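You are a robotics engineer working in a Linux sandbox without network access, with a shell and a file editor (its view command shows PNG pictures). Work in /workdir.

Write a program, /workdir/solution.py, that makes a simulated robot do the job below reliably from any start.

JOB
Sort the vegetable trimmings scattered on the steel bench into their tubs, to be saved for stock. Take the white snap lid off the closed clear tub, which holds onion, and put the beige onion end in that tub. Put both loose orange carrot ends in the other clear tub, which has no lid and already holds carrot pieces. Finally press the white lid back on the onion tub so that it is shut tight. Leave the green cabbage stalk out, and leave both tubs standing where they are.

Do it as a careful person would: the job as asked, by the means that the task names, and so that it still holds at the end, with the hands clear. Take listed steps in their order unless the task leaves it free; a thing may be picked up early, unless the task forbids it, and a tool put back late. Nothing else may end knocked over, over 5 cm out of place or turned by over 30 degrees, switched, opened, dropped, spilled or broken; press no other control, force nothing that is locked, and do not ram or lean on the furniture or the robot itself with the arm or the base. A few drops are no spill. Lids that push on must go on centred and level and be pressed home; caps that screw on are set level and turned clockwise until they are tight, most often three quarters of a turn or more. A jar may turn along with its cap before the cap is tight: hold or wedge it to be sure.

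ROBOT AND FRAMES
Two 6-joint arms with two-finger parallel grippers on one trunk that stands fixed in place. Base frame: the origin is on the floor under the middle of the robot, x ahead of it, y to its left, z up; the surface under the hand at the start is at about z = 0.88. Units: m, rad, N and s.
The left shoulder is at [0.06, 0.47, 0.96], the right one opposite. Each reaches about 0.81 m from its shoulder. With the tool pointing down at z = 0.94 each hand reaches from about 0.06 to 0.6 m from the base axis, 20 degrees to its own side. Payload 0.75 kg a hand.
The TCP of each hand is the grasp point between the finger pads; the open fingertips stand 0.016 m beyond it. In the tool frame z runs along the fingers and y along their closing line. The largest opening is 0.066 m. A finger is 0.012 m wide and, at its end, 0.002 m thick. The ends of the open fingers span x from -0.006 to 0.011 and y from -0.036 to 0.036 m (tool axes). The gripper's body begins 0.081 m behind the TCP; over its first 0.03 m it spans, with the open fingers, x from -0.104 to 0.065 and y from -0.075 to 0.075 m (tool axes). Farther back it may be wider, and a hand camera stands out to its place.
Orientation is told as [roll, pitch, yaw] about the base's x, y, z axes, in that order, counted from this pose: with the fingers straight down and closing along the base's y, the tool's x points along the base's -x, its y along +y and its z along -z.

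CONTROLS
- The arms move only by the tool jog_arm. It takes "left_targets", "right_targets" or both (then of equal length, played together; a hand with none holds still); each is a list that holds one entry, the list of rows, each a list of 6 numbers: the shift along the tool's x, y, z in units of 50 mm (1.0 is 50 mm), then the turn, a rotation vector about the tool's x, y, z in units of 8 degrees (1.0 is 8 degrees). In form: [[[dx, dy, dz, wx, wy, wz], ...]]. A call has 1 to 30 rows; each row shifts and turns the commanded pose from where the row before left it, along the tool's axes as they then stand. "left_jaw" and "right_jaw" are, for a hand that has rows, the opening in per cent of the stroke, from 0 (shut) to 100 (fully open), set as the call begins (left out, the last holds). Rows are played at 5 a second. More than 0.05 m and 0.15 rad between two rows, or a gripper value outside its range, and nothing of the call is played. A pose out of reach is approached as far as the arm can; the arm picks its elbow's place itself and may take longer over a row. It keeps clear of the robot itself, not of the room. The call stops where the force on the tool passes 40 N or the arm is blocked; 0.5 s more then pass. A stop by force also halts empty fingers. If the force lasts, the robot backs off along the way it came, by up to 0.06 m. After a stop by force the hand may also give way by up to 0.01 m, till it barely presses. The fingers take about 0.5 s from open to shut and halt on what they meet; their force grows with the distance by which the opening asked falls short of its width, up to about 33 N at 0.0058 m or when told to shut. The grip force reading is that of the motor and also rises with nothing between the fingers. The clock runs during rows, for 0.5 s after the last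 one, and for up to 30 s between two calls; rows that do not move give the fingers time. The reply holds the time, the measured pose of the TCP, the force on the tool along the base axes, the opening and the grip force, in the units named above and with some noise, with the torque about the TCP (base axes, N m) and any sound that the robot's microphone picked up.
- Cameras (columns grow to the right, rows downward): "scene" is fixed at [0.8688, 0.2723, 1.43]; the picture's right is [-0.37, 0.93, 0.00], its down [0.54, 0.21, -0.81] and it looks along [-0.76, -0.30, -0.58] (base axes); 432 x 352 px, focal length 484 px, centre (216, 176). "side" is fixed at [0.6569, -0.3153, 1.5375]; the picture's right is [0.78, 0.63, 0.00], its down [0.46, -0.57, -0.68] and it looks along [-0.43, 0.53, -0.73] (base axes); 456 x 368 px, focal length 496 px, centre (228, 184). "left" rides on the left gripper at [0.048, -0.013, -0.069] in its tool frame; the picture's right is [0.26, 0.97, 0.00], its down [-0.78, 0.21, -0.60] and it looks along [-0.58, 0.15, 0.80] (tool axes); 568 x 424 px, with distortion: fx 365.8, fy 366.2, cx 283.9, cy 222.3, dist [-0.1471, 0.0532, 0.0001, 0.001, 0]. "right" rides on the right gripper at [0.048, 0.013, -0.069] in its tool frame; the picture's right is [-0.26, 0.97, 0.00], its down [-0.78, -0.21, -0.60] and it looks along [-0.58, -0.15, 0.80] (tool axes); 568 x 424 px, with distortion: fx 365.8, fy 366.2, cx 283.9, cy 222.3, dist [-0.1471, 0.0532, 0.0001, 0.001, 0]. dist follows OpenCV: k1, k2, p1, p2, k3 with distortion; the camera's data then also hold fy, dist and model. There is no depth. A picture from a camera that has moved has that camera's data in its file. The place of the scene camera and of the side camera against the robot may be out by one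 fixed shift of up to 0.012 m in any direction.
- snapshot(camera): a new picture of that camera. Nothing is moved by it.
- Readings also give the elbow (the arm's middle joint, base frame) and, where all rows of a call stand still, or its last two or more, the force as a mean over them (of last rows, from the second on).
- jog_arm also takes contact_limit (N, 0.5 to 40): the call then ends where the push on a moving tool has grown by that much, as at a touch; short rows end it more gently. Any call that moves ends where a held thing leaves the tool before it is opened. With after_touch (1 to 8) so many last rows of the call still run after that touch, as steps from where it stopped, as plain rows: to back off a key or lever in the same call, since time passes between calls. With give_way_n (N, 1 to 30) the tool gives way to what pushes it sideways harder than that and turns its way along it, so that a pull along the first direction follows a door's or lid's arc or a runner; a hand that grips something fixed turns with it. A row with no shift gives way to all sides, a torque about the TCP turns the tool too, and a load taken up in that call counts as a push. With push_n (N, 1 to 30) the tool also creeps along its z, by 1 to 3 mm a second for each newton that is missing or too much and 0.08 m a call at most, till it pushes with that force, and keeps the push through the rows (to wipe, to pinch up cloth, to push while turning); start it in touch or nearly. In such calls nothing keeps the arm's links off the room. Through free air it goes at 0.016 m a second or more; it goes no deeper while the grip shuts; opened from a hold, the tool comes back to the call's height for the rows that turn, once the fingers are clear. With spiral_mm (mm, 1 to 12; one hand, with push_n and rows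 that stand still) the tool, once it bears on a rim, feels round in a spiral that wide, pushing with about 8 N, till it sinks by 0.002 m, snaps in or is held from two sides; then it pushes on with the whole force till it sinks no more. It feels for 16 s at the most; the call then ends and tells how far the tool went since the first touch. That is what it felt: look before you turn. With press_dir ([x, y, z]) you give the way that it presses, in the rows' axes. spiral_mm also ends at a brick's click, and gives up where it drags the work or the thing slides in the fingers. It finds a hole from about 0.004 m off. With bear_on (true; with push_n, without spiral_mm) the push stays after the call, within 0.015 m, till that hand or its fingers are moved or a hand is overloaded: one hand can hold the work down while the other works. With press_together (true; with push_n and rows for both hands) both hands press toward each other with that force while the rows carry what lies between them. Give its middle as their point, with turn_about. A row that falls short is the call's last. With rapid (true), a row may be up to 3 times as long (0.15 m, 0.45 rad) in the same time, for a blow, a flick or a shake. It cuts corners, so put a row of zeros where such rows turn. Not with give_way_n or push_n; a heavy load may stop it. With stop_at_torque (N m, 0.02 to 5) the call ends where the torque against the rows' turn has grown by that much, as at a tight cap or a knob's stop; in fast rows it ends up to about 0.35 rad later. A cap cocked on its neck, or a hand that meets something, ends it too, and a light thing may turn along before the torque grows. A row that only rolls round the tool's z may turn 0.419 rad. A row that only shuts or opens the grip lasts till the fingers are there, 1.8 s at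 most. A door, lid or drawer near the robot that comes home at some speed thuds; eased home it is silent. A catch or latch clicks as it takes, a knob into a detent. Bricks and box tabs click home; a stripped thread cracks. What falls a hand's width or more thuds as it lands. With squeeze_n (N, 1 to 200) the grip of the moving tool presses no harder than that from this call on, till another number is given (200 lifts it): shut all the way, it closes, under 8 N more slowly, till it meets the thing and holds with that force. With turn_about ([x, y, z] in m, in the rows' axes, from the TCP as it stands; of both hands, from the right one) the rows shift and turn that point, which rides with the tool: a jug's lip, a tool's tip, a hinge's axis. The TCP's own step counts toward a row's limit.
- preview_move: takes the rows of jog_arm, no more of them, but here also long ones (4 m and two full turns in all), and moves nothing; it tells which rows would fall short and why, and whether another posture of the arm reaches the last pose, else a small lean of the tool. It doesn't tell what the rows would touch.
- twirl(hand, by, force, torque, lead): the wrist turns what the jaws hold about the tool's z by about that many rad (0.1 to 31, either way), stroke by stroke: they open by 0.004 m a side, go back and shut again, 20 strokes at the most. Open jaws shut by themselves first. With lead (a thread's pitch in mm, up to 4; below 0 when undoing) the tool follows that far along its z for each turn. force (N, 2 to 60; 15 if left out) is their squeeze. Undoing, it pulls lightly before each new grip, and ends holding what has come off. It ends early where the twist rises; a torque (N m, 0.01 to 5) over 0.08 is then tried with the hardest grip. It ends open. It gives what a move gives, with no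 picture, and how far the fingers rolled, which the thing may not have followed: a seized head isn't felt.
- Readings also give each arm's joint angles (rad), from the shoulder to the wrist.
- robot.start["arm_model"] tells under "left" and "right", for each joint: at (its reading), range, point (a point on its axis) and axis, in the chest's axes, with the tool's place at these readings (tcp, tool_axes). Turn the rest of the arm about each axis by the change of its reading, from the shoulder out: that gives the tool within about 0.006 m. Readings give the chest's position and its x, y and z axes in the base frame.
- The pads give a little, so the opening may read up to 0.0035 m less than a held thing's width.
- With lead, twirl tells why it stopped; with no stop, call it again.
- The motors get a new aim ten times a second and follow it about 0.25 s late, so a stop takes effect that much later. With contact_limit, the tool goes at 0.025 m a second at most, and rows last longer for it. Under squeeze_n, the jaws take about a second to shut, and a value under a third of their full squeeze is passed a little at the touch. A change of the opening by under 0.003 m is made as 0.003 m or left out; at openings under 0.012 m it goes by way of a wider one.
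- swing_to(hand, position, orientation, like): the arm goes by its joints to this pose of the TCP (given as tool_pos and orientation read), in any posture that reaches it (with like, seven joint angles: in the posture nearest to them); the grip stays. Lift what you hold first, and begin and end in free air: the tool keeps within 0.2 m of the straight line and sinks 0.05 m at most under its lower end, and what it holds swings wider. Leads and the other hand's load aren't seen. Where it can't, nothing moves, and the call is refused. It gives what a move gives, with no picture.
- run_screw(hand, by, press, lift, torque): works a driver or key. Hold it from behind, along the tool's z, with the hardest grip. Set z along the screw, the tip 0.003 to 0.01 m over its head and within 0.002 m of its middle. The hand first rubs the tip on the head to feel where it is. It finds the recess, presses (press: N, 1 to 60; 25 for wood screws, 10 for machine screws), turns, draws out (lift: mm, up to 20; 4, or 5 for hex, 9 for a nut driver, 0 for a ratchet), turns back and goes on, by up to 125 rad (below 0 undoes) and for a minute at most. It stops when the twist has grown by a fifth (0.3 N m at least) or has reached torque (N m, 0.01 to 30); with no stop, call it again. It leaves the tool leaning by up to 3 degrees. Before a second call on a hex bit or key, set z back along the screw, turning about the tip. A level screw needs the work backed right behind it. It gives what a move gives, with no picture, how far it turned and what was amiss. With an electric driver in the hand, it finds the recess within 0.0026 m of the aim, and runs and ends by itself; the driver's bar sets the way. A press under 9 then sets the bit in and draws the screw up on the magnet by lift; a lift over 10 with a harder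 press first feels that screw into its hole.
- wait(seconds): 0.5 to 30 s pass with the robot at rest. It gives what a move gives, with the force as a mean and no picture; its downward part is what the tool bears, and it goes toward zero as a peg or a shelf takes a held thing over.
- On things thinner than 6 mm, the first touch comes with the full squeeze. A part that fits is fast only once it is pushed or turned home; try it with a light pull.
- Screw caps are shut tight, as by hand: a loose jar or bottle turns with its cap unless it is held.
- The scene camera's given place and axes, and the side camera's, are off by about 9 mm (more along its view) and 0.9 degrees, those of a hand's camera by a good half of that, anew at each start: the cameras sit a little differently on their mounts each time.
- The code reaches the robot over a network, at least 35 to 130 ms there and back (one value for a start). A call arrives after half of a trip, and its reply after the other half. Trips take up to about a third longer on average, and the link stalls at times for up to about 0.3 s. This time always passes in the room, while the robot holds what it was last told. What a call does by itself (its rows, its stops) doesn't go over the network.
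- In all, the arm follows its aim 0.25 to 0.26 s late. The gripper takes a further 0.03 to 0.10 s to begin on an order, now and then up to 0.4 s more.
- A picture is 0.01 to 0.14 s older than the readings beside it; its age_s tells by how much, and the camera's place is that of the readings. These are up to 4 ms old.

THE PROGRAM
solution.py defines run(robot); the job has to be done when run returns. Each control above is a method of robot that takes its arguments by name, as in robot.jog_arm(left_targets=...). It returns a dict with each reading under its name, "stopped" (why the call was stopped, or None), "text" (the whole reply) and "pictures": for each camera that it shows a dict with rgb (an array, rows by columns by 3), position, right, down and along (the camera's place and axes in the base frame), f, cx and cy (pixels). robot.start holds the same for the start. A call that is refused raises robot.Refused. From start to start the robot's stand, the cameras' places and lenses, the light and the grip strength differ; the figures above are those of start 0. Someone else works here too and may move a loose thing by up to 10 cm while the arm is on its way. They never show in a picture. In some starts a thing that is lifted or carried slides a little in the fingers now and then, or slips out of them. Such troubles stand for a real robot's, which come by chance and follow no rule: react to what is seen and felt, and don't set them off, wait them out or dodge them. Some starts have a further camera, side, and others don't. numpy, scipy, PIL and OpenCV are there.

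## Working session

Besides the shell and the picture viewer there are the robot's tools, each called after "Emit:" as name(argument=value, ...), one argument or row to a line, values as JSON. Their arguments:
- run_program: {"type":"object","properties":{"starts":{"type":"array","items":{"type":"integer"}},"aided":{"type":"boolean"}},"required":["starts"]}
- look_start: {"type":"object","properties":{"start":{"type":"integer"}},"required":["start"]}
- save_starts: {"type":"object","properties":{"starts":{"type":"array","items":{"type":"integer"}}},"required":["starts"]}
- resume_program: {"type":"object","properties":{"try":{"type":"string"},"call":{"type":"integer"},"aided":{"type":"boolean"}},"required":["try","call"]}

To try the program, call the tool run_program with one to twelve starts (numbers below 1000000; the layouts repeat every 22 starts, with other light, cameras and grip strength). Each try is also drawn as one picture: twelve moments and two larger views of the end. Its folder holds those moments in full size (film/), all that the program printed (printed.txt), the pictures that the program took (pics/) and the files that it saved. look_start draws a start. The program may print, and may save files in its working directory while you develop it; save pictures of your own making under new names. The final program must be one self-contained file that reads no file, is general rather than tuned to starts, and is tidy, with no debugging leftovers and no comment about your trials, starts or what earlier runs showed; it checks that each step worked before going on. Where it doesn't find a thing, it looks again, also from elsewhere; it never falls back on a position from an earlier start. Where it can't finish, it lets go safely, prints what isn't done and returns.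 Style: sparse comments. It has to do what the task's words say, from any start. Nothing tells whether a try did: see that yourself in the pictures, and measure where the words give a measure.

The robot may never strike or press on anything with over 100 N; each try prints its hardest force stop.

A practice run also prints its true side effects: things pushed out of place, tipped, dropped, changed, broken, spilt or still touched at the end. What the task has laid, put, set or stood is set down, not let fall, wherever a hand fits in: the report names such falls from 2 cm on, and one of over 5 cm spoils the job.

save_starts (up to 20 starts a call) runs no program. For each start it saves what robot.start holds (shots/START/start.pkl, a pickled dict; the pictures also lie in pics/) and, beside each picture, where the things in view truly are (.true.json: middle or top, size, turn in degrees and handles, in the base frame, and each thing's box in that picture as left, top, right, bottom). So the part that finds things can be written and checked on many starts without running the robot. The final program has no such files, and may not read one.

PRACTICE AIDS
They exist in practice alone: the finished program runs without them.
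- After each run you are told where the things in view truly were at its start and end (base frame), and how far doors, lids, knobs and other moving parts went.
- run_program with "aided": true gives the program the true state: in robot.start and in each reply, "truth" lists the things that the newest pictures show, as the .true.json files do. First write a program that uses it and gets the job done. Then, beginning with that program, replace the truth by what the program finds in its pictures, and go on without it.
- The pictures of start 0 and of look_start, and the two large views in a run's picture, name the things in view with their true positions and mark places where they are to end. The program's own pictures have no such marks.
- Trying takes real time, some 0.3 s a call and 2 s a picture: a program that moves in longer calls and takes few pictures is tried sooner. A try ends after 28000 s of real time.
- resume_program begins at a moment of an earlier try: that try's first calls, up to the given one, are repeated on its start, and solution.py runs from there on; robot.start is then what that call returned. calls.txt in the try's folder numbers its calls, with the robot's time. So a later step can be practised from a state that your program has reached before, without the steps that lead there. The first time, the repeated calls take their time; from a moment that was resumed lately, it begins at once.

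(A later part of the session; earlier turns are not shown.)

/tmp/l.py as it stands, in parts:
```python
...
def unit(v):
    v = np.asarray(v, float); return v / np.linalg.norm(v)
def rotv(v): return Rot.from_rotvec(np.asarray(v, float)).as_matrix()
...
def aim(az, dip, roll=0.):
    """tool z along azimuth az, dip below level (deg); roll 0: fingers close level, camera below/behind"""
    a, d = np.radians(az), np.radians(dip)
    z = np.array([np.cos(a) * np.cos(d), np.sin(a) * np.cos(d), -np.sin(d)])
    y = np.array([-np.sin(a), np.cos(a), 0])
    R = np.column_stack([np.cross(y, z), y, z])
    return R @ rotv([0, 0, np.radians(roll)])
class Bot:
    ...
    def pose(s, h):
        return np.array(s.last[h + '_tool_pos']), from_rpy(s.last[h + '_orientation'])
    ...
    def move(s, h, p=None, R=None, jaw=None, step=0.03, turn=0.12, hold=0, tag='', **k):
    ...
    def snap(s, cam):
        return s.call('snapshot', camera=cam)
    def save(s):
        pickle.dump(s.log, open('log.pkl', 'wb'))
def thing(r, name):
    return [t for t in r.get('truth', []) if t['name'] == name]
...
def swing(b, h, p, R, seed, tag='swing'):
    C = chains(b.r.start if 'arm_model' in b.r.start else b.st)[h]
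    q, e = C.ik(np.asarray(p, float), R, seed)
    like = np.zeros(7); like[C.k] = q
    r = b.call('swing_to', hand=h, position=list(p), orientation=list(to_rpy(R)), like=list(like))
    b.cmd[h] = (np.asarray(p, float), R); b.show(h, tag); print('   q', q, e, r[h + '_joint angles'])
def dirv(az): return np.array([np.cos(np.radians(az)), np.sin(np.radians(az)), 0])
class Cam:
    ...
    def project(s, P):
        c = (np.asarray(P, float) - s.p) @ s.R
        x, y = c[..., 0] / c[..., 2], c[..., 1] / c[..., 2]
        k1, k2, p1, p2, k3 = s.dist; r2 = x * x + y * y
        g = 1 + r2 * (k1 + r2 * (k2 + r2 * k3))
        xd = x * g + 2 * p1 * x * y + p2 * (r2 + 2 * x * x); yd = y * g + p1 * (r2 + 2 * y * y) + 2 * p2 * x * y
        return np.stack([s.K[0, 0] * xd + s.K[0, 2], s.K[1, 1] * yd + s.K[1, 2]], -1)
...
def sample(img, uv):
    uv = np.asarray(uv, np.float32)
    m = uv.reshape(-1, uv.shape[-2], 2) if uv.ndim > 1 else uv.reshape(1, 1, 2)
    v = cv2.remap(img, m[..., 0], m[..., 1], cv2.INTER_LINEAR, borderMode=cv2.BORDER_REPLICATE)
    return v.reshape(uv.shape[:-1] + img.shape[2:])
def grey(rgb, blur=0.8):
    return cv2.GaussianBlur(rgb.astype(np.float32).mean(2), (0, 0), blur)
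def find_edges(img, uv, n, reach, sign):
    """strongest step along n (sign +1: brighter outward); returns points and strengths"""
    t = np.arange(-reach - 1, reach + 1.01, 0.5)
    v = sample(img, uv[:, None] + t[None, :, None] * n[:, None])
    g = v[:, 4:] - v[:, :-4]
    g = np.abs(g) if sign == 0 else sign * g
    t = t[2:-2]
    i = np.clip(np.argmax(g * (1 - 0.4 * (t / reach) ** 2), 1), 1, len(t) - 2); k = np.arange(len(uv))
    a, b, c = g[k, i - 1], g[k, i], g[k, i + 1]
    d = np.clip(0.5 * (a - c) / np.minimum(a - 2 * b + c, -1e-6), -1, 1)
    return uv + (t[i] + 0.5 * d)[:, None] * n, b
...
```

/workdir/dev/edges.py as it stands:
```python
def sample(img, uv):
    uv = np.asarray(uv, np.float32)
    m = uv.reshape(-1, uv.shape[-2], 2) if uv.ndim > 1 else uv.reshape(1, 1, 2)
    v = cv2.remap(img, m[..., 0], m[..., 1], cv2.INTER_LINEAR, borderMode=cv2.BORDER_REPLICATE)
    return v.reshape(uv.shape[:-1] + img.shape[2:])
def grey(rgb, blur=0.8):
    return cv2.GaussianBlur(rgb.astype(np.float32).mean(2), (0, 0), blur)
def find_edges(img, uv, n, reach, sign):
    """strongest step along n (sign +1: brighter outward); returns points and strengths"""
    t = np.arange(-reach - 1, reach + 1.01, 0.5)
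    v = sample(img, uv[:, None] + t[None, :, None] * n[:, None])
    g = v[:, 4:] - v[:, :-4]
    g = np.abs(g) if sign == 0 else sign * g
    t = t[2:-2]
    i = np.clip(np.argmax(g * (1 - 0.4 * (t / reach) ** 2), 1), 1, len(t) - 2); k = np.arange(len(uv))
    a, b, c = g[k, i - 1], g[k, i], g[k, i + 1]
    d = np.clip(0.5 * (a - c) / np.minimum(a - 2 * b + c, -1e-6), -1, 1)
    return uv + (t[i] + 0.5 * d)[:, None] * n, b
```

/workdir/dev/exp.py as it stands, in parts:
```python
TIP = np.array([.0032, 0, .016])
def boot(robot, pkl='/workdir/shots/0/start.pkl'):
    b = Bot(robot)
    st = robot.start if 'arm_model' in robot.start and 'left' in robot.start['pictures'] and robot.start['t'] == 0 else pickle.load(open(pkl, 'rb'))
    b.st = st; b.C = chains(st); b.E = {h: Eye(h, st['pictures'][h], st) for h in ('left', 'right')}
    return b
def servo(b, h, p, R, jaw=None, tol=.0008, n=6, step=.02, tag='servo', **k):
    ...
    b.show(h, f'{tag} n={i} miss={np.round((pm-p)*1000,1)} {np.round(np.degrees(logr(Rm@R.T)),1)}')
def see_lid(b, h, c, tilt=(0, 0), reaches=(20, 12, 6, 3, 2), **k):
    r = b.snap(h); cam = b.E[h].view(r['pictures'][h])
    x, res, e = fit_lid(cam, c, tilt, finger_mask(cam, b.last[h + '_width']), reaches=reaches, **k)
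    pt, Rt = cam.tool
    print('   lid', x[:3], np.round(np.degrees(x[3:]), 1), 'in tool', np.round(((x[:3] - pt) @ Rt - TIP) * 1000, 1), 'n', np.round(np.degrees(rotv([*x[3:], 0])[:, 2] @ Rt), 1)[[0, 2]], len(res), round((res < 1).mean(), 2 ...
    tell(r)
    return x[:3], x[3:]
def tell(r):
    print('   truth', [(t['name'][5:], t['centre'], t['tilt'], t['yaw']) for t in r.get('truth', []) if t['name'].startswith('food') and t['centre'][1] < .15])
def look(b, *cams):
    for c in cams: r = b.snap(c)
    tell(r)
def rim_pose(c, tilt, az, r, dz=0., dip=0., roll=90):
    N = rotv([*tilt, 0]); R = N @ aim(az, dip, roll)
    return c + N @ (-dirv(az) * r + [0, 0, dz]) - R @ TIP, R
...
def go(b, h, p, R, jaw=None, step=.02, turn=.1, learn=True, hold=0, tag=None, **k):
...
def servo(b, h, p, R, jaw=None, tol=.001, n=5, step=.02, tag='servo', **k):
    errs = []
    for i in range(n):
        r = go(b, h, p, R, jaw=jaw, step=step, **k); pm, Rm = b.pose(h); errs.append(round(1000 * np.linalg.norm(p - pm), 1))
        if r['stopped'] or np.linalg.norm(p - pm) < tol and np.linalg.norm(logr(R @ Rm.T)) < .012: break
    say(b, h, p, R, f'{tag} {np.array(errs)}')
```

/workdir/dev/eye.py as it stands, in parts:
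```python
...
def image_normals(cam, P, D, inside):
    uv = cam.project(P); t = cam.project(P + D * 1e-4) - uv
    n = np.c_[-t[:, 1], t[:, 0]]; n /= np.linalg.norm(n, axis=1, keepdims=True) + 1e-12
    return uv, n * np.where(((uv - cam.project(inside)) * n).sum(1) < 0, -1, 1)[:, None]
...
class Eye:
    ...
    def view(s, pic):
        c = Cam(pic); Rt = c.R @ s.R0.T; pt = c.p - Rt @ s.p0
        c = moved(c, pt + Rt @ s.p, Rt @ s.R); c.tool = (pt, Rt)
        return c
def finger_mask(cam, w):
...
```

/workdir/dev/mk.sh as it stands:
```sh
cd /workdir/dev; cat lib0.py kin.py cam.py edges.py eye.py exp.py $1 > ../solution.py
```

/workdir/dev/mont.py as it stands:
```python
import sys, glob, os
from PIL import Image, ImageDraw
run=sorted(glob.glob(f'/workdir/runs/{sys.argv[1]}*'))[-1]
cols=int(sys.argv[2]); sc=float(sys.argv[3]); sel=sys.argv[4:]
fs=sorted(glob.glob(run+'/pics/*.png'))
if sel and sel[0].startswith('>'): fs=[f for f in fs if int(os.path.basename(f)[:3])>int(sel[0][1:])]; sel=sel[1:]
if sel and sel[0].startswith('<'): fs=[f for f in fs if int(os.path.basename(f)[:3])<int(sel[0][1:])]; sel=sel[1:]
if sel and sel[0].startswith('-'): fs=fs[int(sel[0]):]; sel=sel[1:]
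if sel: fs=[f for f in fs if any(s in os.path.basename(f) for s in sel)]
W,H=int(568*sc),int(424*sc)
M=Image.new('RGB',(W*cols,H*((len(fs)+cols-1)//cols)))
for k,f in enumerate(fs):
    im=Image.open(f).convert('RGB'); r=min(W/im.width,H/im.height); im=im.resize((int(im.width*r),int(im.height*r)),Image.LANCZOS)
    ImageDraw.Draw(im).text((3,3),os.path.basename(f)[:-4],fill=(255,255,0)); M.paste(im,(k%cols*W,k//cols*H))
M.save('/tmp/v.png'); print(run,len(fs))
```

View /tmp/v.png

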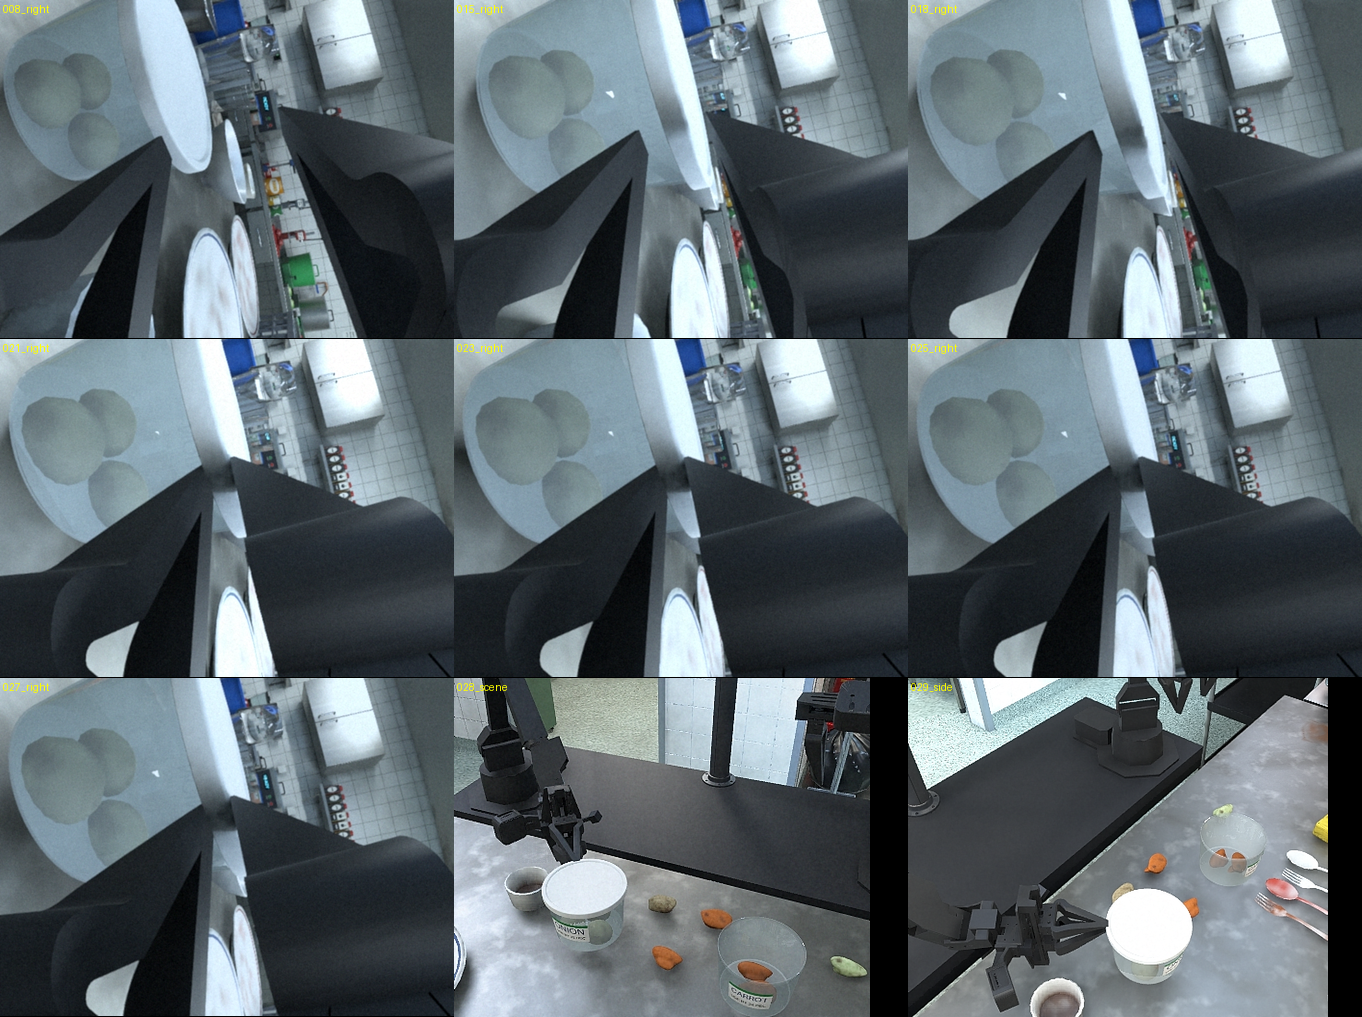

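```bash
cd /workdir/dev; cat >> exp.py <<'E'
NEAR = dict(reaches=(8, 5, 3, 2), sd=.001, tilt_sd=.01)
def about(p, R, pt, w):
    Q = rotv(w); return pt + Q @ (p - pt), Q @ R
def pinch(b, c, az=38, h='right', r=.06):
    d = dirv(az)
    swing(b, h, c - d * 0.14 + [0, 0, 0.11], aim(az, 12, 90), [.9, 0, 2, 0, -.6, 1.57])
    c, t = see_lid(b, h, c)
    servo(b, h, *rim_pose(c, t, az, .095, .035), jaw=60, n=2)
    c, t = see_lid(b, h, c, t)
    servo(b, h, *rim_pose(c, t, az, .075), jaw=35, n=3)
    servo(b, h, *rim_pose(c, t, az, r), step=.004, n=2)
    b.move(h, jaw=0, hold=6)
    look(b, h)
    return c, t
E
cat > e4.py <<'E'
def run(robot):
    b = boot(robot)
    c = np.array(thing(robot.start, 'food tub lid')[0]['centre'])
    b.move('left', [0.3, 0.3, 1.15])
    az = 38; d = dirv(az); s = dirv(az + 90)
    c, t = pinch(b, c, az)
    p, R = b.pose('right'); tip = p + R @ TIP
    for name, w, dz in (('fardown', s * .2, 0), ('farup', -s * .12, -.012), ('roll', d * .2, -.003)):
        P, Q = about(p, R, tip, w)
        go(b, 'right', P + [0, 0, dz], Q, step=.003, turn=.03, learn=False, tag=name); print(b.last['right_ft_torque'])
        look(b, 'right')
        go(b, 'right', p + [0, 0, .008], R, step=.003, turn=.03, learn=False, tag='lift')
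        look(b, 'right')
        go(b, 'right', p, R, step=.003, turn=.03, learn=False)
    b.save()
E
sh mk.sh e4.py
```

```text
(no output)
```

Emit:
run_program(
  starts=[0],
  aided=true,
)

```text
start 0: the program ran to its end; ended at 29 s after 28 calls; force stops 0; side effects: onion tub/cap is still touched; picture: runs/007_start0/film.png
truly, at the start (base frame, m): food tub middle [0.45, -0.02, 0.921], turned 90.0 degrees; onion end middle [0.349, 0.059, 0.89], turned 90.0 degrees; carrot end middle [0.352, 0.153, 0.889], turned 91.0 degrees; food tub middle [0.45, 0.24, 0.921], turned 90.0 degrees; carrot end middle [0.455, 0.11, 0.888], turned 91.0 degrees; food tub lid middle [0.45, -0.02, 0.961], turned 90.0 degrees; old carrot piece middle [0.437, 0.238, 0.892], turned 101.0 degrees; ramekin middle [0.41, -0.16, 0.9], turned 90.0 degrees; peeled onion half middle [0.424, -0.02, 0.895], turned 90.0 degrees; old carrot piece middle [0.469, 0.246, 0.893], turned 101.0 degrees; cabbage stalk middle [0.371, 0.36, 0.89], turned 90.0 degrees; peeled onion half middle [0.463, -0.043, 0.895], turned 90.0 degrees; peeled onion half middle [0.463, 0.002, 0.895], turned 90.0 degrees; table spoon middle [0.623, 0.25, 0.885], turned -179.0 degrees; fork middle [0.627, 0.205, 0.885], turned 178.0 degrees; table spoon middle [0.621, 0.34, 0.885], turned -177.0 degrees
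truly, at the end (base frame, m): food tub middle [0.463, -0.003, 0.922], turned 96.0 degrees; onion end middle [0.349, 0.059, 0.89], turned 90.0 degrees; carrot end middle [0.352, 0.153, 0.889], turned 91.0 degrees; food tub middle [0.45, 0.24, 0.921], turned 90.0 degrees; carrot end middle [0.455, 0.11, 0.888], turned 91.0 degrees; food tub lid middle [0.462, -0.004, 0.963], turned 96.0 degrees; peeled onion half middle [0.439, -0.004, 0.896], turned 97.0 degrees; peeled onion half middle [0.477, -0.025, 0.896], turned 95.0 degrees; ramekin middle [0.41, -0.16, 0.9], turned 90.0 degrees; peeled onion half middle [0.473, 0.02, 0.898], turned 97.0 degrees; cabbage stalk middle [0.371, 0.36, 0.89], turned 90.0 degrees; old carrot piece middle [0.437, 0.238, 0.892], turned 101.0 degrees; old carrot piece middle [0.469, 0.246, 0.893], turned 101.0 degrees; dinner plate middle [0.65, -0.26, 0.892], turned 90.0 degrees; fork middle [0.627, 0.205, 0.885], turned 178.0 degrees; water glass middle [0.725, 0.122, 0.938], turned 90.0 degrees
0, 2.244, 0.981, -0.497, 0.745]
   lid [ 0.4658 -0.0242  0.9605] [0.3 2.9] in tool [-19.5 -59.  148.9] n [ -2.8 -11.7] 88 0.9
   truth [('tub', [0.45, -0.02, 0.921], 0, 90.0), ('tub lid', [0.45, -0.02, 0.961], 0, 90.0)]
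#5 servo [2.5 1.8] right p=[ 0.3827 -0.0946  0.9978] miss=[ 0.5  0.6 -1.6] [ 0.3 -0.1 -0.1] F=[-7.7, -11.9, 3.4] w=0.0399 g=0.1  
   lid [ 0.4751 -0.0207  0.9634] [1.2 1.8] in tool [ -3.5 -30.4 102.7] n [ 0.1 -1.1] 64 0.88
   truth [('tub', [0.45, -0.02, 0.921], 0, 90.0), ('tub lid', [0.45, -0.02, 0.961], 0, 90.0)]
#9 servo [2.8 2.  0.9] right p=[ 0.4047 -0.0795  0.9649] miss=[-0.7 -0.3  0.5] [ 0.  -0.3  0. ] F=[-1.6, -1.0, -6.6] w=0.0231 g=0.1  
#11 servo [2.  0.4] right p=[ 0.4173 -0.0696  0.9642] miss=[ 0.1  0.4 -0. ] [0.3 0.5 0.1] F=[-6.9, -12.0, 5.3] w=0.0231 g=0.1  
#12  t=14.5 right p=[ 0.4176 -0.069   0.9647] err=[-1.2 -3.7 -5.7] rot=[-0.7  0.6 -0.1] F=[-4.2, -8.2, 3.5] T=[0.09, -0.21, 0.0] w=0.0086 g=33.1 stop=None ["right joints allow a turn about the tool's z of: [1.571, -4.363]"]
   truth [('tub', [0.464, -0.007, 0.922], 1, 93.0), ('tub lid', [0.464, -0.007, 0.962], 1, 93.0)]
#14 fardown right p=[ 0.4202 -0.0698  0.9712] miss=[ 2.3 -1.   3.3] [ 0.6  0.  -0.3] F=[-1.6, -2.9, -9.0] w=0.0089 g=32.9  
[0.22, -0.57, -0.12]
   truth [('tub', [0.465, -0.008, 0.923], 3, 93.0), ('tub lid', [0.466, -0.008, 0.963], 3, 93.0)]
#16 lift right p=[ 0.4153 -0.0669  0.9678] miss=[-2.3  2.1 -4.9] [-1.1  0.5  0.5] F=[2.8, 3.0, 5.7] w=0.0086 g=32.7  
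   truth [('tub', [0.462, -0.003, 0.925], 1, 94.0), ('tub lid', [0.462, -0.004, 0.966], 1, 94.0)]
#19 farup right p=[ 0.4172 -0.0676  0.9698] miss=[-0.5  1.3 19. ] [ 0.8 -2.1  0.2] F=[-14.8, -16.1, 25.2] w=0.0086 g=33.3  
[-2.45, 2.59, -0.08]
   truth [('tub', [0.466, -0.001, 0.936], 7, 94.0), ('tub lid', [0.463, -0.004, 0.975], 7, 94.0)]
#21 lift right p=[ 0.4162 -0.0676  0.9695] miss=[-1.4  1.4 -3.2] [-0.   0.7  0.2] F=[6.5, 8.8, -9.9] w=0.0086 g=32.8  
   truth [('tub', [0.461, -0.005, 0.923], 3, 94.0), ('tub lid', [0.463, -0.005, 0.963], 3, 94.0)]
#24 roll right p=[ 0.4221 -0.0728  0.965 ] miss=[ 4.5 -3.8  3.9] [-0.8 -1.2 -0.8] F=[-1.8, -1.9, 11.2] w=0.0086 g=32.6  
[-0.36, -0.18, -0.03]
   truth [('tub', [0.467, -0.003, 0.929], 10, 93.0), ('tub lid', [0.469, -0.01, 0.968], 10, 93.0)]
#26 lift right p=[ 0.4167 -0.0687  0.9651] miss=[-0.9  0.3 -7.6] [-0.4  1.4 -0.3] F=[4.1, 5.6, -11.0] w=0.0086 g=32.6  
   truth [('tub', [0.463, -0.003, 0.923], 2, 95.0), ('tub lid', [0.462, -0.005, 0.963], 2, 95.0)]
```

```bash
cd /workdir; python3 dev/mont.py 007 4 .7 -7
```

```text
/workdir/runs/007_start0 7
```

View /tmp/v.png

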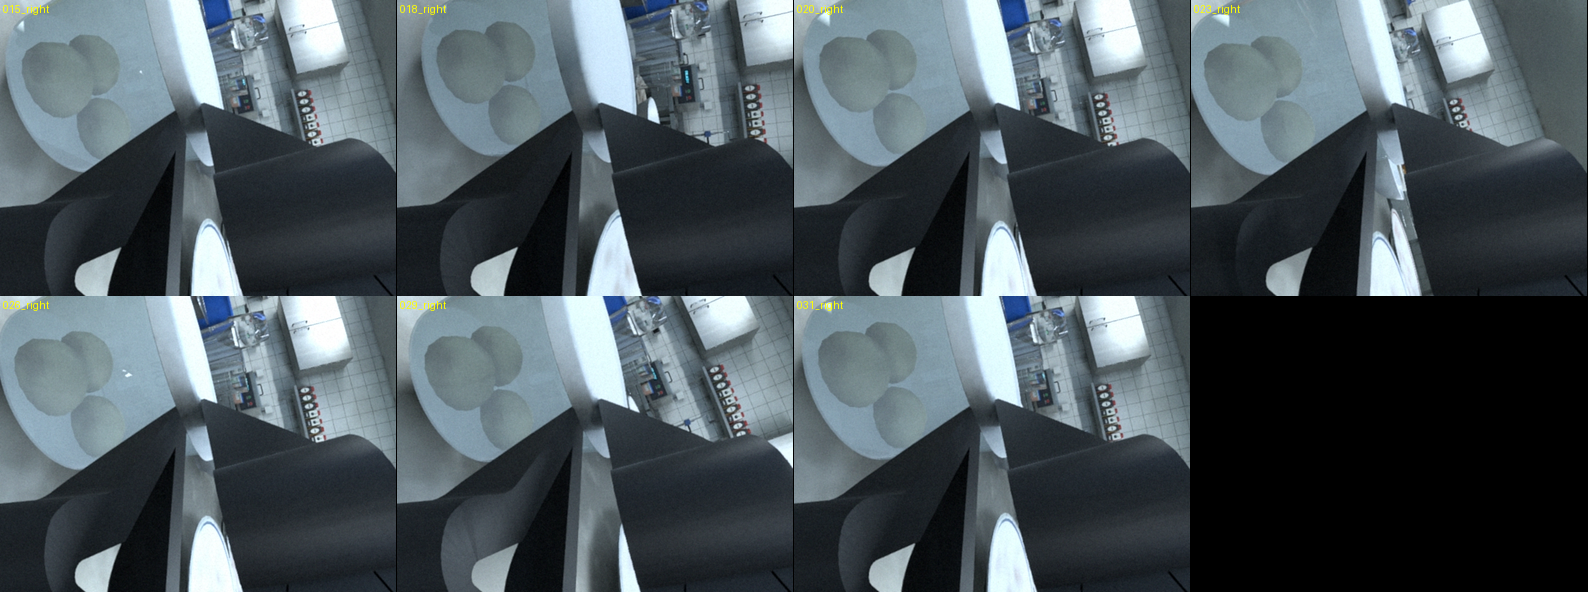

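```bash
cd /workdir/dev; cat >> eye.py <<'E'
# rings: radius, height, side, sign (-1: darker outward, 0: either), weight in the search, weight in the fit
LID = dict(rings=[(.0605, .005, 'far', -1, 1., 1.), (.061, -.005, 'near', -1, 1., 1.), (.0605, .0045, 'near', -1, .6, 0.)], walls=[])
LIDTUB = dict(rings=LID['rings'] + [(.0503, -.081, 'near', 0, .5, .5)], walls=[(.0503, -.081, .0565, -.005, 0, .5, .5)])
def outline(cam, c, N, shape, n=72):
    a = np.linspace(0, 2 * np.pi, n, endpoint=False)
    E = np.c_[np.cos(a), np.sin(a), 0 * a]; T = np.c_[-np.sin(a), np.cos(a), 0 * a]
    eye = (cam.p - c) @ N; P, D, O, A = [], [], [], []
    for r, h, side, *attr in shape['rings']:
        facing = (E @ eye - r) / np.linalg.norm(eye)
        k = facing > .03 if side == 'near' else facing < -.03 if side == 'far' else facing < 9
        if side == 'far' and eye[2] < h + .002: continue
        P += list(E[k] * r + [0, 0, h]); D += list(T[k]); A += [attr] * k.sum()
        O += list(E[k] * r + [0, 0, 0]) if side == 'near' and h < 0 else [[0, 0, h + .004 * (side == 'near') - .004 * (side == 'far')]] * k.sum()
    for r0, h0, r1, h1, *attr in shape['walls']:
        cosine = (r0 + (r1 - r0) * (eye[2] - h0) / (h1 - h0)) / np.hypot(*eye[:2])
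        if abs(cosine) < .95:
            for b in np.arctan2(eye[1], eye[0]) + np.arccos(cosine) * np.array([-1, 1]):
                e = np.array([np.cos(b), np.sin(b), 0]); lo, hi = e * r0 + [0, 0, h0], e * r1 + [0, 0, h1]
                for t in np.linspace(.08, .8, 9):
                    P.append(lo + (hi - lo) * t); D.append(unit(hi - lo)); O.append([0, 0, P[-1][2]]); A.append(attr)
    P = np.array(P); uv, nn = image_normals(cam, c + P @ N.T, np.array(D) @ N.T, c + np.array(O) @ N.T)
    return P, uv, nn, np.array(A)
def tilted(t): return Rot.from_rotvec(np.concatenate([t, 0 * t[..., :1]], -1)).as_matrix()
def fit_round(cam, shape, c, tilt, mask, sd, tilt_sd, seed=0):
    rng = np.random.default_rng(seed); H, W = mask.shape
    x0 = np.r_[c, tilt]; S0 = np.r_[np.ones(3) * sd, tilt_sd, tilt_sd]
    lum = np.log(cam.rgb.astype(np.float32).mean(2) + 20)
    free = cv2.erode((mask == 0).astype(np.uint8), np.ones((5, 5)), borderValue=0, borderType=cv2.BORDER_CONSTANT).astype(np.float32)
    def score(X, P, n, A, img, k):
        U = cam.project(X[:, None, :3] + np.einsum('nij,pj->npi', tilted(X[:, 3:]), P))
        d = (sample(img, U + k * n) - sample(img, U - k * n)) / .1
        v = np.where(A[:, 0] == 0, np.tanh(np.abs(d) * 1.5), np.maximum(np.tanh(A[:, 0] * d), .5 * np.tanh(np.abs(d) * .5)))
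        seen = sample(free, U)
        return (v * seen + .25 * (1 - seen)) @ A[:, 1] - .5 * (((X - x0) / S0) ** 2).sum(1)
    X = x0 + rng.standard_normal((2500, 5)) * S0; x = x0
    for k in (5, 4, 3, 2.5, 2, 1.5, 1.5, 1.2):
        P, uv, n, A = outline(cam, x[:3], tilted(x[3:]), shape)
        s = score(X, P, n, A, cv2.GaussianBlur(lum, (0, 0), k * .6), k)
        top = X[np.argsort(-s)[:60]]; x = top[0]
        X = np.r_[top, top[rng.integers(0, 60, 900)] + rng.multivariate_normal(np.zeros(5), np.cov(top.T) * .3, 900)]
    best = s.max(); g = grey(cam.rgb)
    for reach in (3, 2):
        P, uv, n, A = outline(cam, x[:3], tilted(x[3:]), shape)
        e, k = find_edges(g, uv, n, reach, 0); seen = (sample(free, uv) > .99) & (A[:, 2] > 0); ok = seen & (k > 3)
        f = lambda x: np.r_[((cam.project(x[:3] + P[ok] @ tilted(x[3:]).T) - e[ok]) * n[ok]).sum(1) / .6 * A[ok, 2], (x - x0) / S0]
        r = least_squares(f, x, loss='cauchy', x_scale=[.001] * 3 + [.02] * 2); x = r.x
    good = (np.abs(r.fun[:-5]) / A[ok, 2] < 1.5).sum()
    return x, good / max(seen.sum(), 1), good, best
E
cat lib0.py kin.py cam.py edges.py eye.py > /tmp/l.py; cd /tmp; cat > t1.py <<'E'
from l import *
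import glob
for run in ('004','005','006','007'):
  L=pickle.load(open(glob.glob(f'/workdir/runs/{run}*/log.pkl')[0],'rb'))
  st=L[0][2]; E={h:Eye(h,st['pictures'][h],st) for h in('right',)}; cnt=0
  for i,(n,k,r) in enumerate(L):
    if 'right_width' in r: last=r
    if n=='snapshot' and k['camera']=='right' and last['right_tool_pos'][2]<1.1 and cnt<5:
        cnt+=1
        c=E['right'].view(r['pictures']['right']); m=finger_mask(c,last['right_width'])
        c0=np.array(thing(r,'food tub lid')[0]['centre']); out=[]
        for sh in (LID,LIDTUB):
            t0=time.time(); x,fr,ng,sc=fit_round(c,sh,c0+[.004,-.003,.002],[0.,0],m,.01,.04); out+=[np.round((x[:3]-c0)*1000,1),np.round(np.degrees(x[3:]),1),round(fr,2),ng,'|']
        print(run,i,round(c.p[2],3),*out,round(time.time()-t0,2))
E
python3 t1.py
```

```text
004 12 1.088 [ 8.3 -7.   0.7] [1.1 0.2] 0.94 63 | [ 8.  -7.   0.8] [1.1 0.3] 0.91 96 | 0.15
004 14 1.031 [ 7.7 -7.2  3.6] [1.3 0.1] 0.94 62 | [ 7.3 -7.2  3.8] [1.4 0.2] 0.87 87 | 0.15
004 16 0.988 [ 23.  -17.7   8.3] [-1.1  2.1] 0.77 54 | [ -2.  -28.8  13.4] [-1.  1.] 0.49 48 | 0.13
004 18 0.974 [11.  -8.6  5.1] [ 1.4 -0.3] 1.0 51 | [20.3 -9.   4.6] [ 1.5 -0.9] 0.68 59 | 0.14
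005 3 1.088 [ 8.7 -7.5  0.9] [1.1 0.2] 0.96 64 | [ 8.3 -7.7  1.1] [1.2 0.3] 0.9 95 | 0.13
005 10 1.006 [ 9.2 -6.9  4.4] [ 1.6 -0.3] 0.91 40 | [ 6.4 -7.4  4.9] [ 1.5 -0.2] 0.9 63 | 0.13
005 17 0.976 [10.6 -7.4  5.1] [ 1.7 -0.4] 0.85 35 | [ 5.2 -8.2  5.6] [ 1.4 -0.1] 0.76 51 | 0.14
005 24 0.984 [  3.1 -26.8  11.8] [-1.   1.5] 0.81 22 | [ -2.2 -13.9  13.9] [0.9 0.4] 0.67 33 | 0.12
005 26 0.982 [  3.7 -24.7  12.1] [-0.6  0.3] 0.67 20 | [ 5.1 -8.8  5.1] [ 1.2 -0.1] 0.89 49 | 0.12
006 3 1.088 [ 8.3 -6.9  0.6] [1.1 0.2] 0.96 65 | [ 8.  -7.   0.8] [1.  0.3] 0.85 91 | 0.15
006 7 1.01 [ 9.5 -6.9  4.5] [ 1.7 -0.2] 0.98 47 | [ 6.4 -7.2  5. ] [ 1.5 -0.2] 0.91 71 | 0.14
006 13 0.978 [ 8.2 -8.3  5.1] [ 1.4 -0.3] 0.79 34 | [ 4.7 -8.6  5.5] [ 1.3 -0.1] 0.84 56 | 0.13
006 16 0.977 [10.6 -8.1  4.5] [ 1.7 -0.5] 0.93 42 | [ 4.7 -8.4  5.2] [1.5 0. ] 0.87 58 | 0.13
006 18 0.978 [ 8.  -7.9  4.2] [ 2.1 -1. ] 0.92 24 | [ 4.7 -8.8  4.6] [ 1.9 -0.7] 0.88 42 | 0.13
007 3 1.088 [ 8.2 -6.9  0.5] [1.1 0.2] 0.97 64 | [ 7.9 -7.   0.7] [1.1 0.3] 0.88 92 | 0.13
007 6 1.016 [24.  -1.1  2.7] [1.2 1.9] 0.88 44 | [ 6.3 -6.6  4.4] [ 1.5 -0.1] 0.91 61 | 0.13
007 13 0.982 [ 8.5 -7.5  4.3] [ 2.4 -0.5] 0.88 23 | [ 5.3 -8.3  4.8] [ 2.2 -0.3] 0.92 45 | 0.14
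007 15 1.003 [ 7.3 -6.1  3.7] [1.3 2.3] 1.0 24 | [ 5.9 -6.7  4.1] [1.1 2.5] 0.98 45 | 0.15
007 17 0.986 [13.9 -5.9  2.9] [ 3.4 -1.6] 0.85 22 | [ 5.1 -7.9  4.5] [ 2.8 -0.6] 0.96 46 | 0.13
```

```bash
cd /workdir/dev; python3 - <<'E'
s=open('eye.py').read()
s=s[:s.index('def fit_round')]+'''def fit_round(cam, shape, c, tilt, mask, sd, tilt_sd, tries=24):
    rng = np.random.default_rng(0)
    x0 = np.r_[c, tilt]; S0 = np.r_[np.ones(3) * sd, tilt_sd, tilt_sd]
    lum = np.log(cam.rgb.astype(np.float32).mean(2) + 20); sharp = cv2.GaussianBlur(lum, (0, 0), .8)
    free = cv2.erode((mask == 0).astype(np.uint8), np.ones((5, 5)), borderValue=0, borderType=cv2.BORDER_CONSTANT).astype(np.float32)
    def place(X, P): return cam.project(X[:, None, :3] + np.einsum('nij,pj->npi', tilted(X[:, 3:]), P))
    def score(X, P, n, A, img, k):
        U = place(X, P); d = (sample(img, U + k * n) - sample(img, U - k * n)) / .07
        v = np.where(A[:, 0] == 0, np.tanh(np.abs(d) * 1.5), np.maximum(np.tanh(A[:, 0] * d), .5 * np.tanh(np.abs(d))))
        seen = sample(free, U)
        return (v * seen + .45 * (1 - seen)) @ A[:, 1] - .5 * (((X - x0) / S0) ** 2).sum(1)
    def settle(x, reaches, col):
        P, uv, n, A = outline(cam, x[:3], tilted(x[3:]), shape)
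        for reach in reaches:
            U = place(x + np.r_[np.zeros((1, 5)), np.diag(S0) * .01], P)
            J = ((U[1:] - U[0]) * n).sum(2).T * 100
            e, k = find_edges(sharp, U[0], n, reach, A[:, :1] * (reach > 2.5)); r = ((e - U[0]) * n).sum(1)
            seen = (sample(free, U[0]) > .99) & (A[:, col] > 0); w0 = seen * A[:, col] * np.clip(k / .05, 0, 1); d = np.zeros(5)
            for s in (reach, reach / 2, reach / 4):
                w = w0 / (1 + ((r - J @ d) / s) ** 2) / max(.6, reach / 4) ** 2
                d = np.linalg.solve(J.T @ (J * w[:, None]) + np.eye(5), J.T @ (w * r) + (x0 - x) / S0)
            x = x + d * S0
        good = seen & (np.abs(r - J @ d) < .8) & (k > .015)
        return x, good.sum() / max(seen.sum(), 1), good.sum(), score(x[None], P, n, A, sharp, 1.2)[0]
    P, uv, n, A = outline(cam, x0[:3], tilted(x0[3:]), shape)
    X = x0 + rng.standard_normal((3000, 5)) * S0; X[0] = x0
    X = X[np.argsort(-score(X, P, n, A, cv2.GaussianBlur(lum, (0, 0), 3), 5))[:tries]]
    best = max((settle(x, (12, 8, 5, 3, 3), 1) for x in np.r_[x0[None], X]), key=lambda f: f[3])
    return settle(best[0], (3, 2, 2), 2)
'''
open('eye.py','w').write(s)
s=open('edges.py').read()
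s=s.replace("g = np.abs(g) if sign == 0 else sign * g","g = np.where(sign == 0, np.abs(g), np.maximum(sign * g, .3 * np.abs(g)))")
open('edges.py','w').write(s)
E
cat lib0.py kin.py cam.py edges.py eye.py > /tmp/l.py; cd /tmp; python3 t1.py
```

```text
004 12 1.088 [ 8.1 -7.   0.8] [1.1 0.2] 0.96 64 | [ 7.8 -7.1  1. ] [1.1 0.3] 0.91 96 | 0.1
004 14 1.031 [ 8.2 -7.2  3.6] [ 1.5 -0. ] 0.88 60 | [ 7.  -7.3  4. ] [1.4 0.2] 0.85 84 | 0.1
004 16 0.988 [ -4.8 -28.   14.6] [-0.8  0.2] 0.76 19 | [ -7.  -17.5  16. ] [ 1.2 -0.7] 0.43 23 | 0.1
004 18 0.974 [10.7 -9.1  5.2] [ 1.4 -0.3] 1.0 50 | [ 5.3 -9.3  5.5] [ 1.3 -0.1] 0.91 72 | 0.1
005 3 1.088 [ 8.5 -7.7  1.1] [1.1 0.1] 0.96 64 | [ 8.1 -7.8  1.3] [1.2 0.3] 0.9 95 | 0.1
005 10 1.006 [ 8.6 -7.1  4.6] [ 1.7 -0.2] 0.91 39 | [ 6.4 -7.7  5.2] [1.6 0. ] 0.89 62 | 0.1
005 17 0.976 [ 9.6 -7.5  5.2] [ 1.8 -0.3] 0.88 36 | [ 7.1 -7.   5.4] [ 1.8 -0.1] 0.78 54 | 0.1
005 24 0.984 [  7.7 -18.   10.6] [-0.   1.8] 0.77 17 | [14.9 -2.6  3.1] [ 3.1 -0.1] 0.54 44 | 0.1
005 26 0.982 [13.7 -5.6  4. ] [ 1.6 -0.7] 1.0 28 | [ 5.  -8.8  5.1] [ 1.2 -0.1] 0.89 49 | 0.1
006 3 1.088 [ 8.2 -7.   0.8] [1.1 0.1] 0.96 64 | [ 7.8 -7.1  1. ] [1.  0.2] 0.85 90 | 0.1
006 7 1.01 [ 8.7 -7.1  4.8] [ 1.7 -0.1] 0.98 46 | [ 6.3 -7.3  5.1] [ 1.5 -0.3] 0.91 71 | 0.1
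006 13 0.978 [ 6.3 -8.8  5.3] [ 1.3 -0.2] 0.81 34 | [ 4.7 -8.7  5.5] [ 1.3 -0.1] 0.81 54 | 0.1
006 16 0.977 [ 8.6 -8.2  4.8] [ 1.7 -0.4] 0.84 37 | [ 4.6 -8.4  5.2] [ 1.5 -0.1] 0.78 52 | 0.09
006 18 0.978 [ 6.9 -8.3  4.4] [ 2. -1.] 0.92 23 | [ 4.6 -8.9  4.7] [ 1.9 -0.8] 0.88 42 | 0.09
007 3 1.088 [ 8.1 -7.   0.7] [1.1 0.1] 0.97 64 | [ 7.7 -7.1  0.9] [1.1 0.3] 0.9 94 | 0.1
007 6 1.016 [ 9.  -6.5  3.6] [ 1.8 -0.5] 0.93 43 | [ 6.1 -6.7  4.5] [ 1.5 -0.2] 0.91 60 | 0.1
007 13 0.982 [ 6.4 -8.   4.7] [ 2.3 -0.4] 0.92 22 | [ 5.2 -8.3  4.8] [ 2.2 -0.3] 0.9 44 | 0.09
007 15 1.003 [ 5.6 -6.2  4.2] [1.3 2.6] 1.0 24 | [ 5.8 -6.8  4.2] [1.1 2.5] 0.98 45 | 0.1
007 17 0.986 [ 7.3 -7.8  4.1] [ 2.9 -0.8] 0.88 22 | [ 5.  -8.   4.5] [ 2.8 -0.6] 0.96 46 | 0.1
```

```bash
cd /workdir/dev; python3 - <<'E'
s=open('exp.py').read()
a=s.index('def see_lid'); e=s.index('def tell')
s=s[:a]+'''def see_lid(b, h, c, tilt=(0, 0), sd=.012, tilt_sd=.05, shape=None):
    r = b.snap(h); cam = b.E[h].view(r['pictures'][h])
    x, fr, ng, sc = fit_round(cam, shape or LIDTUB, c, tilt, finger_mask(cam, b.last[h + '_width']), sd, tilt_sd)
    pt, Rt = cam.tool
    print('   lid', x[:3], np.round(np.degrees(x[3:]), 1), 'in tool', np.round(((x[:3] - pt) @ Rt - TIP) * 1000, 1), ng, round(fr, 2))
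    tell(r)
    return x[:3], x[3:]
'''+s[e:]
s=s.replace("NEAR = dict(reaches=(8, 5, 3, 2), sd=.001, tilt_sd=.01)","NEAR = dict(sd=.003, tilt_sd=.015)")
s=s.replace("""    c, t = see_lid(b, h, c, t)
    servo(b, h, *rim_pose(c, t, az, .075)""","""    c, t = see_lid(b, h, c, t, **NEAR)
    servo(b, h, *rim_pose(c, t, az, .075)""").replace("r=.06)","r=.057)")
open('exp.py','w').write(s)
E
cat > e5.py <<'E'
def run(robot):
    b = boot(robot)
    c0 = np.array(thing(robot.start, 'food tub lid')[0]['centre'])
    b.move('left', [0.3, 0.25, 1.15])
    az = 38; d = dirv(az); s = dirv(az + 90)
    c, t = pinch(b, c0, az)
    p, R = b.pose('right'); tip = p + R @ TIP
    RL = aim(-55, 60)
    servo(b, 'left', c0 + [-.03, .07, .11], RL, n=1, step=.03)
    cl, tl = see_lid(b, 'left', c0, sd=.015)
    servo(b, 'left', cl + [0, 0, .02] - RL @ TIP + d * .0, RL, jaw=0, n=2)
    pl = cl + [0, 0, .005] - RL @ TIP
    go(b, 'left', pl - [0, 0, .03], RL, step=.004, learn=False, tag='press')
    look(b, 'side')
    for dz in (.008, .016, .026):
        go(b, 'right', p + [0, 0, dz], R, step=.003, turn=.03, learn=False, tag='lift'); print(b.last['left_contact_force'])
        look(b, 'right')
    go(b, 'right', p, R, step=.003, turn=.03, learn=False)
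    go(b, 'left', pl + [0, 0, .04], RL, step=.01, learn=False)
    go(b, 'right', p + [0, 0, .015], R, step=.003, turn=.03, learn=False, tag='lift')
    look(b, 'right')
    b.save()
E
sh mk.sh e5.py
```

```text
(no output)
```

Emit:
run_program(
  starts=[0],
  aided=true,
)

```text
start 0: the program ran to its end; ended at 33 s after 29 calls; force stops 0; side effects: onion tub is still touched; onion tub/cap is still touched; picture: runs/008_start0/film.png
truly, at the start (base frame, m): food tub middle [0.45, -0.02, 0.921], turned 90.0 degrees; onion end middle [0.349, 0.059, 0.89], turned 90.0 degrees; carrot end middle [0.352, 0.153, 0.889], turned 91.0 degrees; food tub middle [0.45, 0.24, 0.921], turned 90.0 degrees; carrot end middle [0.455, 0.11, 0.888], turned 91.0 degrees; food tub lid middle [0.45, -0.02, 0.961], turned 90.0 degrees; old carrot piece middle [0.437, 0.238, 0.892], turned 101.0 degrees; ramekin middle [0.41, -0.16, 0.9], turned 90.0 degrees; peeled onion half middle [0.424, -0.02, 0.895], turned 90.0 degrees; old carrot piece middle [0.469, 0.246, 0.893], turned 101.0 degrees; cabbage stalk middle [0.371, 0.36, 0.89], turned 90.0 degrees; peeled onion half middle [0.463, -0.043, 0.895], turned 90.0 degrees; peeled onion half middle [0.463, 0.002, 0.895], turned 90.0 degrees; table spoon middle [0.623, 0.25, 0.885], turned -179.0 degrees; fork middle [0.627, 0.205, 0.885], turned 178.0 degrees; table spoon middle [0.621, 0.34, 0.885], turned -177.0 degrees
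truly, at the end (base frame, m): food tub middle [0.456, -0.018, 0.936], turned 90.0 degrees; onion end middle [0.349, 0.059, 0.89], turned 90.0 degrees; carrot end middle [0.352, 0.153, 0.889], turned 91.0 degrees; food tub middle [0.45, 0.24, 0.921], turned 90.0 degrees; carrot end middle [0.455, 0.11, 0.888], turned 91.0 degrees; food tub lid middle [0.456, -0.018, 0.976], turned 90.0 degrees; peeled onion half middle [0.43, -0.019, 0.91], turned 90.0 degrees; peeled onion half middle [0.469, -0.041, 0.91], turned 90.0 degrees; peeled onion half middle [0.469, 0.004, 0.91], turned 90.0 degrees; ramekin middle [0.41, -0.16, 0.9], turned 90.0 degrees; old carrot piece middle [0.437, 0.238, 0.892], turned 101.0 degrees; old carrot piece middle [0.469, 0.246, 0.893], turned 101.0 degrees; fork middle [0.627, 0.205, 0.885], turned 178.0 degrees; dinner plate middle [0.65, -0.26, 0.892], turned 90.0 degrees; water glass middle [0.725, 0.122, 0.938], turned 90.0 degrees; table spoon middle [0.623, 0.25, 0.885], turned -179.0 degrees
0.45, -0.02, 0.961], 0, 90.0)]
#5 servo [2.7 3.2] right p=[ 0.3724 -0.1     0.993 ] miss=[-0.  -1.3 -2.9] [-0.1  0.  -0.3] F=[-6.0, -12.8, 5.6] w=0.0399 g=0.1  
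   lid [ 0.4566 -0.0276  0.9663] [1.5 0.2] in tool [  1.6 -27.6  93.9] 70 0.89
   truth [('tub', [0.45, -0.02, 0.921], 0, 90.0), ('tub lid', [0.45, -0.02, 0.961], 0, 90.0)]
#9 servo [1.1 1.6 2.5] right p=[ 0.3859 -0.0864  0.9627] miss=[-1.  -0.3 -2.3] [-0.   0.1 -0.1] F=[8.1, 10.4, -11.5] w=0.0231 g=0.0  
#11 servo [1.9 0.9] right p=[ 0.4019 -0.0748  0.965 ] miss=[ 0.9  0.2 -0.3] [-0.3  0.2 -0. ] F=[-7.2, -10.4, 6.4] w=0.0231 g=0.5  
#12  t=14.3 right p=[ 0.4023 -0.0745  0.9655] err=[-2.2 -2.9 -6.7] rot=[-0.7  1.  -0. ] F=[-6.5, -8.1, 3.0] T=[0.15, -0.23, -0.13] w=0.0086 g=33.4 stop=None ["right joints allow a turn about the tool's z of: [1.571, -4.363]"]
   truth [('tub', [0.453, -0.017, 0.922], 0, 91.0), ('tub lid', [0.454, -0.017, 0.962], 0, 91.0)]
#14 servo [8.3] left p=[0.4216 0.0517 1.079 ] miss=[1.6 1.7 8. ] [-1.1 -0.7  0.3] F=[-14.8, 15.1, -7.6] w=0.066 g=0.0  
   lid [ 0.4498 -0.0186  0.9597] [-4.2  3.3] in tool [ -2.9 -17.3 124.5] 39 0.8
   truth [('tub', [0.454, -0.017, 0.922], 0, 91.0), ('tub lid', [0.454, -0.017, 0.962], 0, 91.0)]
#17 servo [1.8 1.8] left p=[ 0.4472 -0.0161  0.995 ] miss=[ 0.4 -1.7 -0.2] [-0.1 -0.2  0.1] F=[-16.4, 21.8, -6.3] w=0.0 g=25.5  
#18 press left p=[ 0.45   -0.0186  0.9833] miss=[ 3.2 -4.2 33.1] [-2.7 -2.6 -0.2] F=[9.2, -11.4, 28.4] w=0.0 g=26.2  
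   truth [('tub', [0.457, -0.02, 0.921], 0, 90.0), ('tub lid', [0.457, -0.02, 0.961], 0, 90.0)]
#20 lift right p=[ 0.4055 -0.077   0.9649] miss=[ 3.2 -2.5 -8.6] [-0.8  1.1 -0.3] F=[11.3, 11.2, -17.9] w=0.0086 g=33.0  
[8.7, -9.9, 27.8]
   truth [('tub', [0.457, -0.021, 0.921], 0, 90.0), ('tub lid', [0.457, -0.021, 0.961], 0, 90.0)]
#22 lift right p=[ 0.4054 -0.0771  0.9654] miss=[  3.1  -2.6 -16.1] [-1.4  1.8 -0.4] F=[2.8, 1.4, -22.3] w=0.0086 g=33.0  
[6.6, -7.7, 25.4]
   truth [('tub', [0.457, -0.021, 0.921], 0, 90.0), ('tub lid', [0.457, -0.021, 0.961], 0, 90.0)]
#24 lift right p=[ 0.4054 -0.0767  0.9659] miss=[  3.1  -2.2 -25.6] [-2.3  2.7 -0.4] F=[8.0, 6.9, -26.3] w=0.0086 g=32.7  
[5.2, -7.6, 24.6]
   truth [('tub', [0.458, -0.021, 0.921], 0, 90.0), ('tub lid', [0.458, -0.021, 0.961], 0, 90.0)]
#28 lift right p=[ 0.404  -0.0741  0.9796] miss=[ 1.7  0.4 -0.9] [-0.3  0.2 -0.1] F=[-1.4, -2.6, -12.9] w=0.0086 g=33.2  
   truth [('tub', [0.456, -0.018, 0.936], 0, 90.0), ('tub lid', [0.456, -0.018, 0.976], 0, 90.0)]
```

```bash
cd /workdir; python3 dev/mont.py 008 4 .7 -7
```

```text
/workdir/runs/008_start0 7
```

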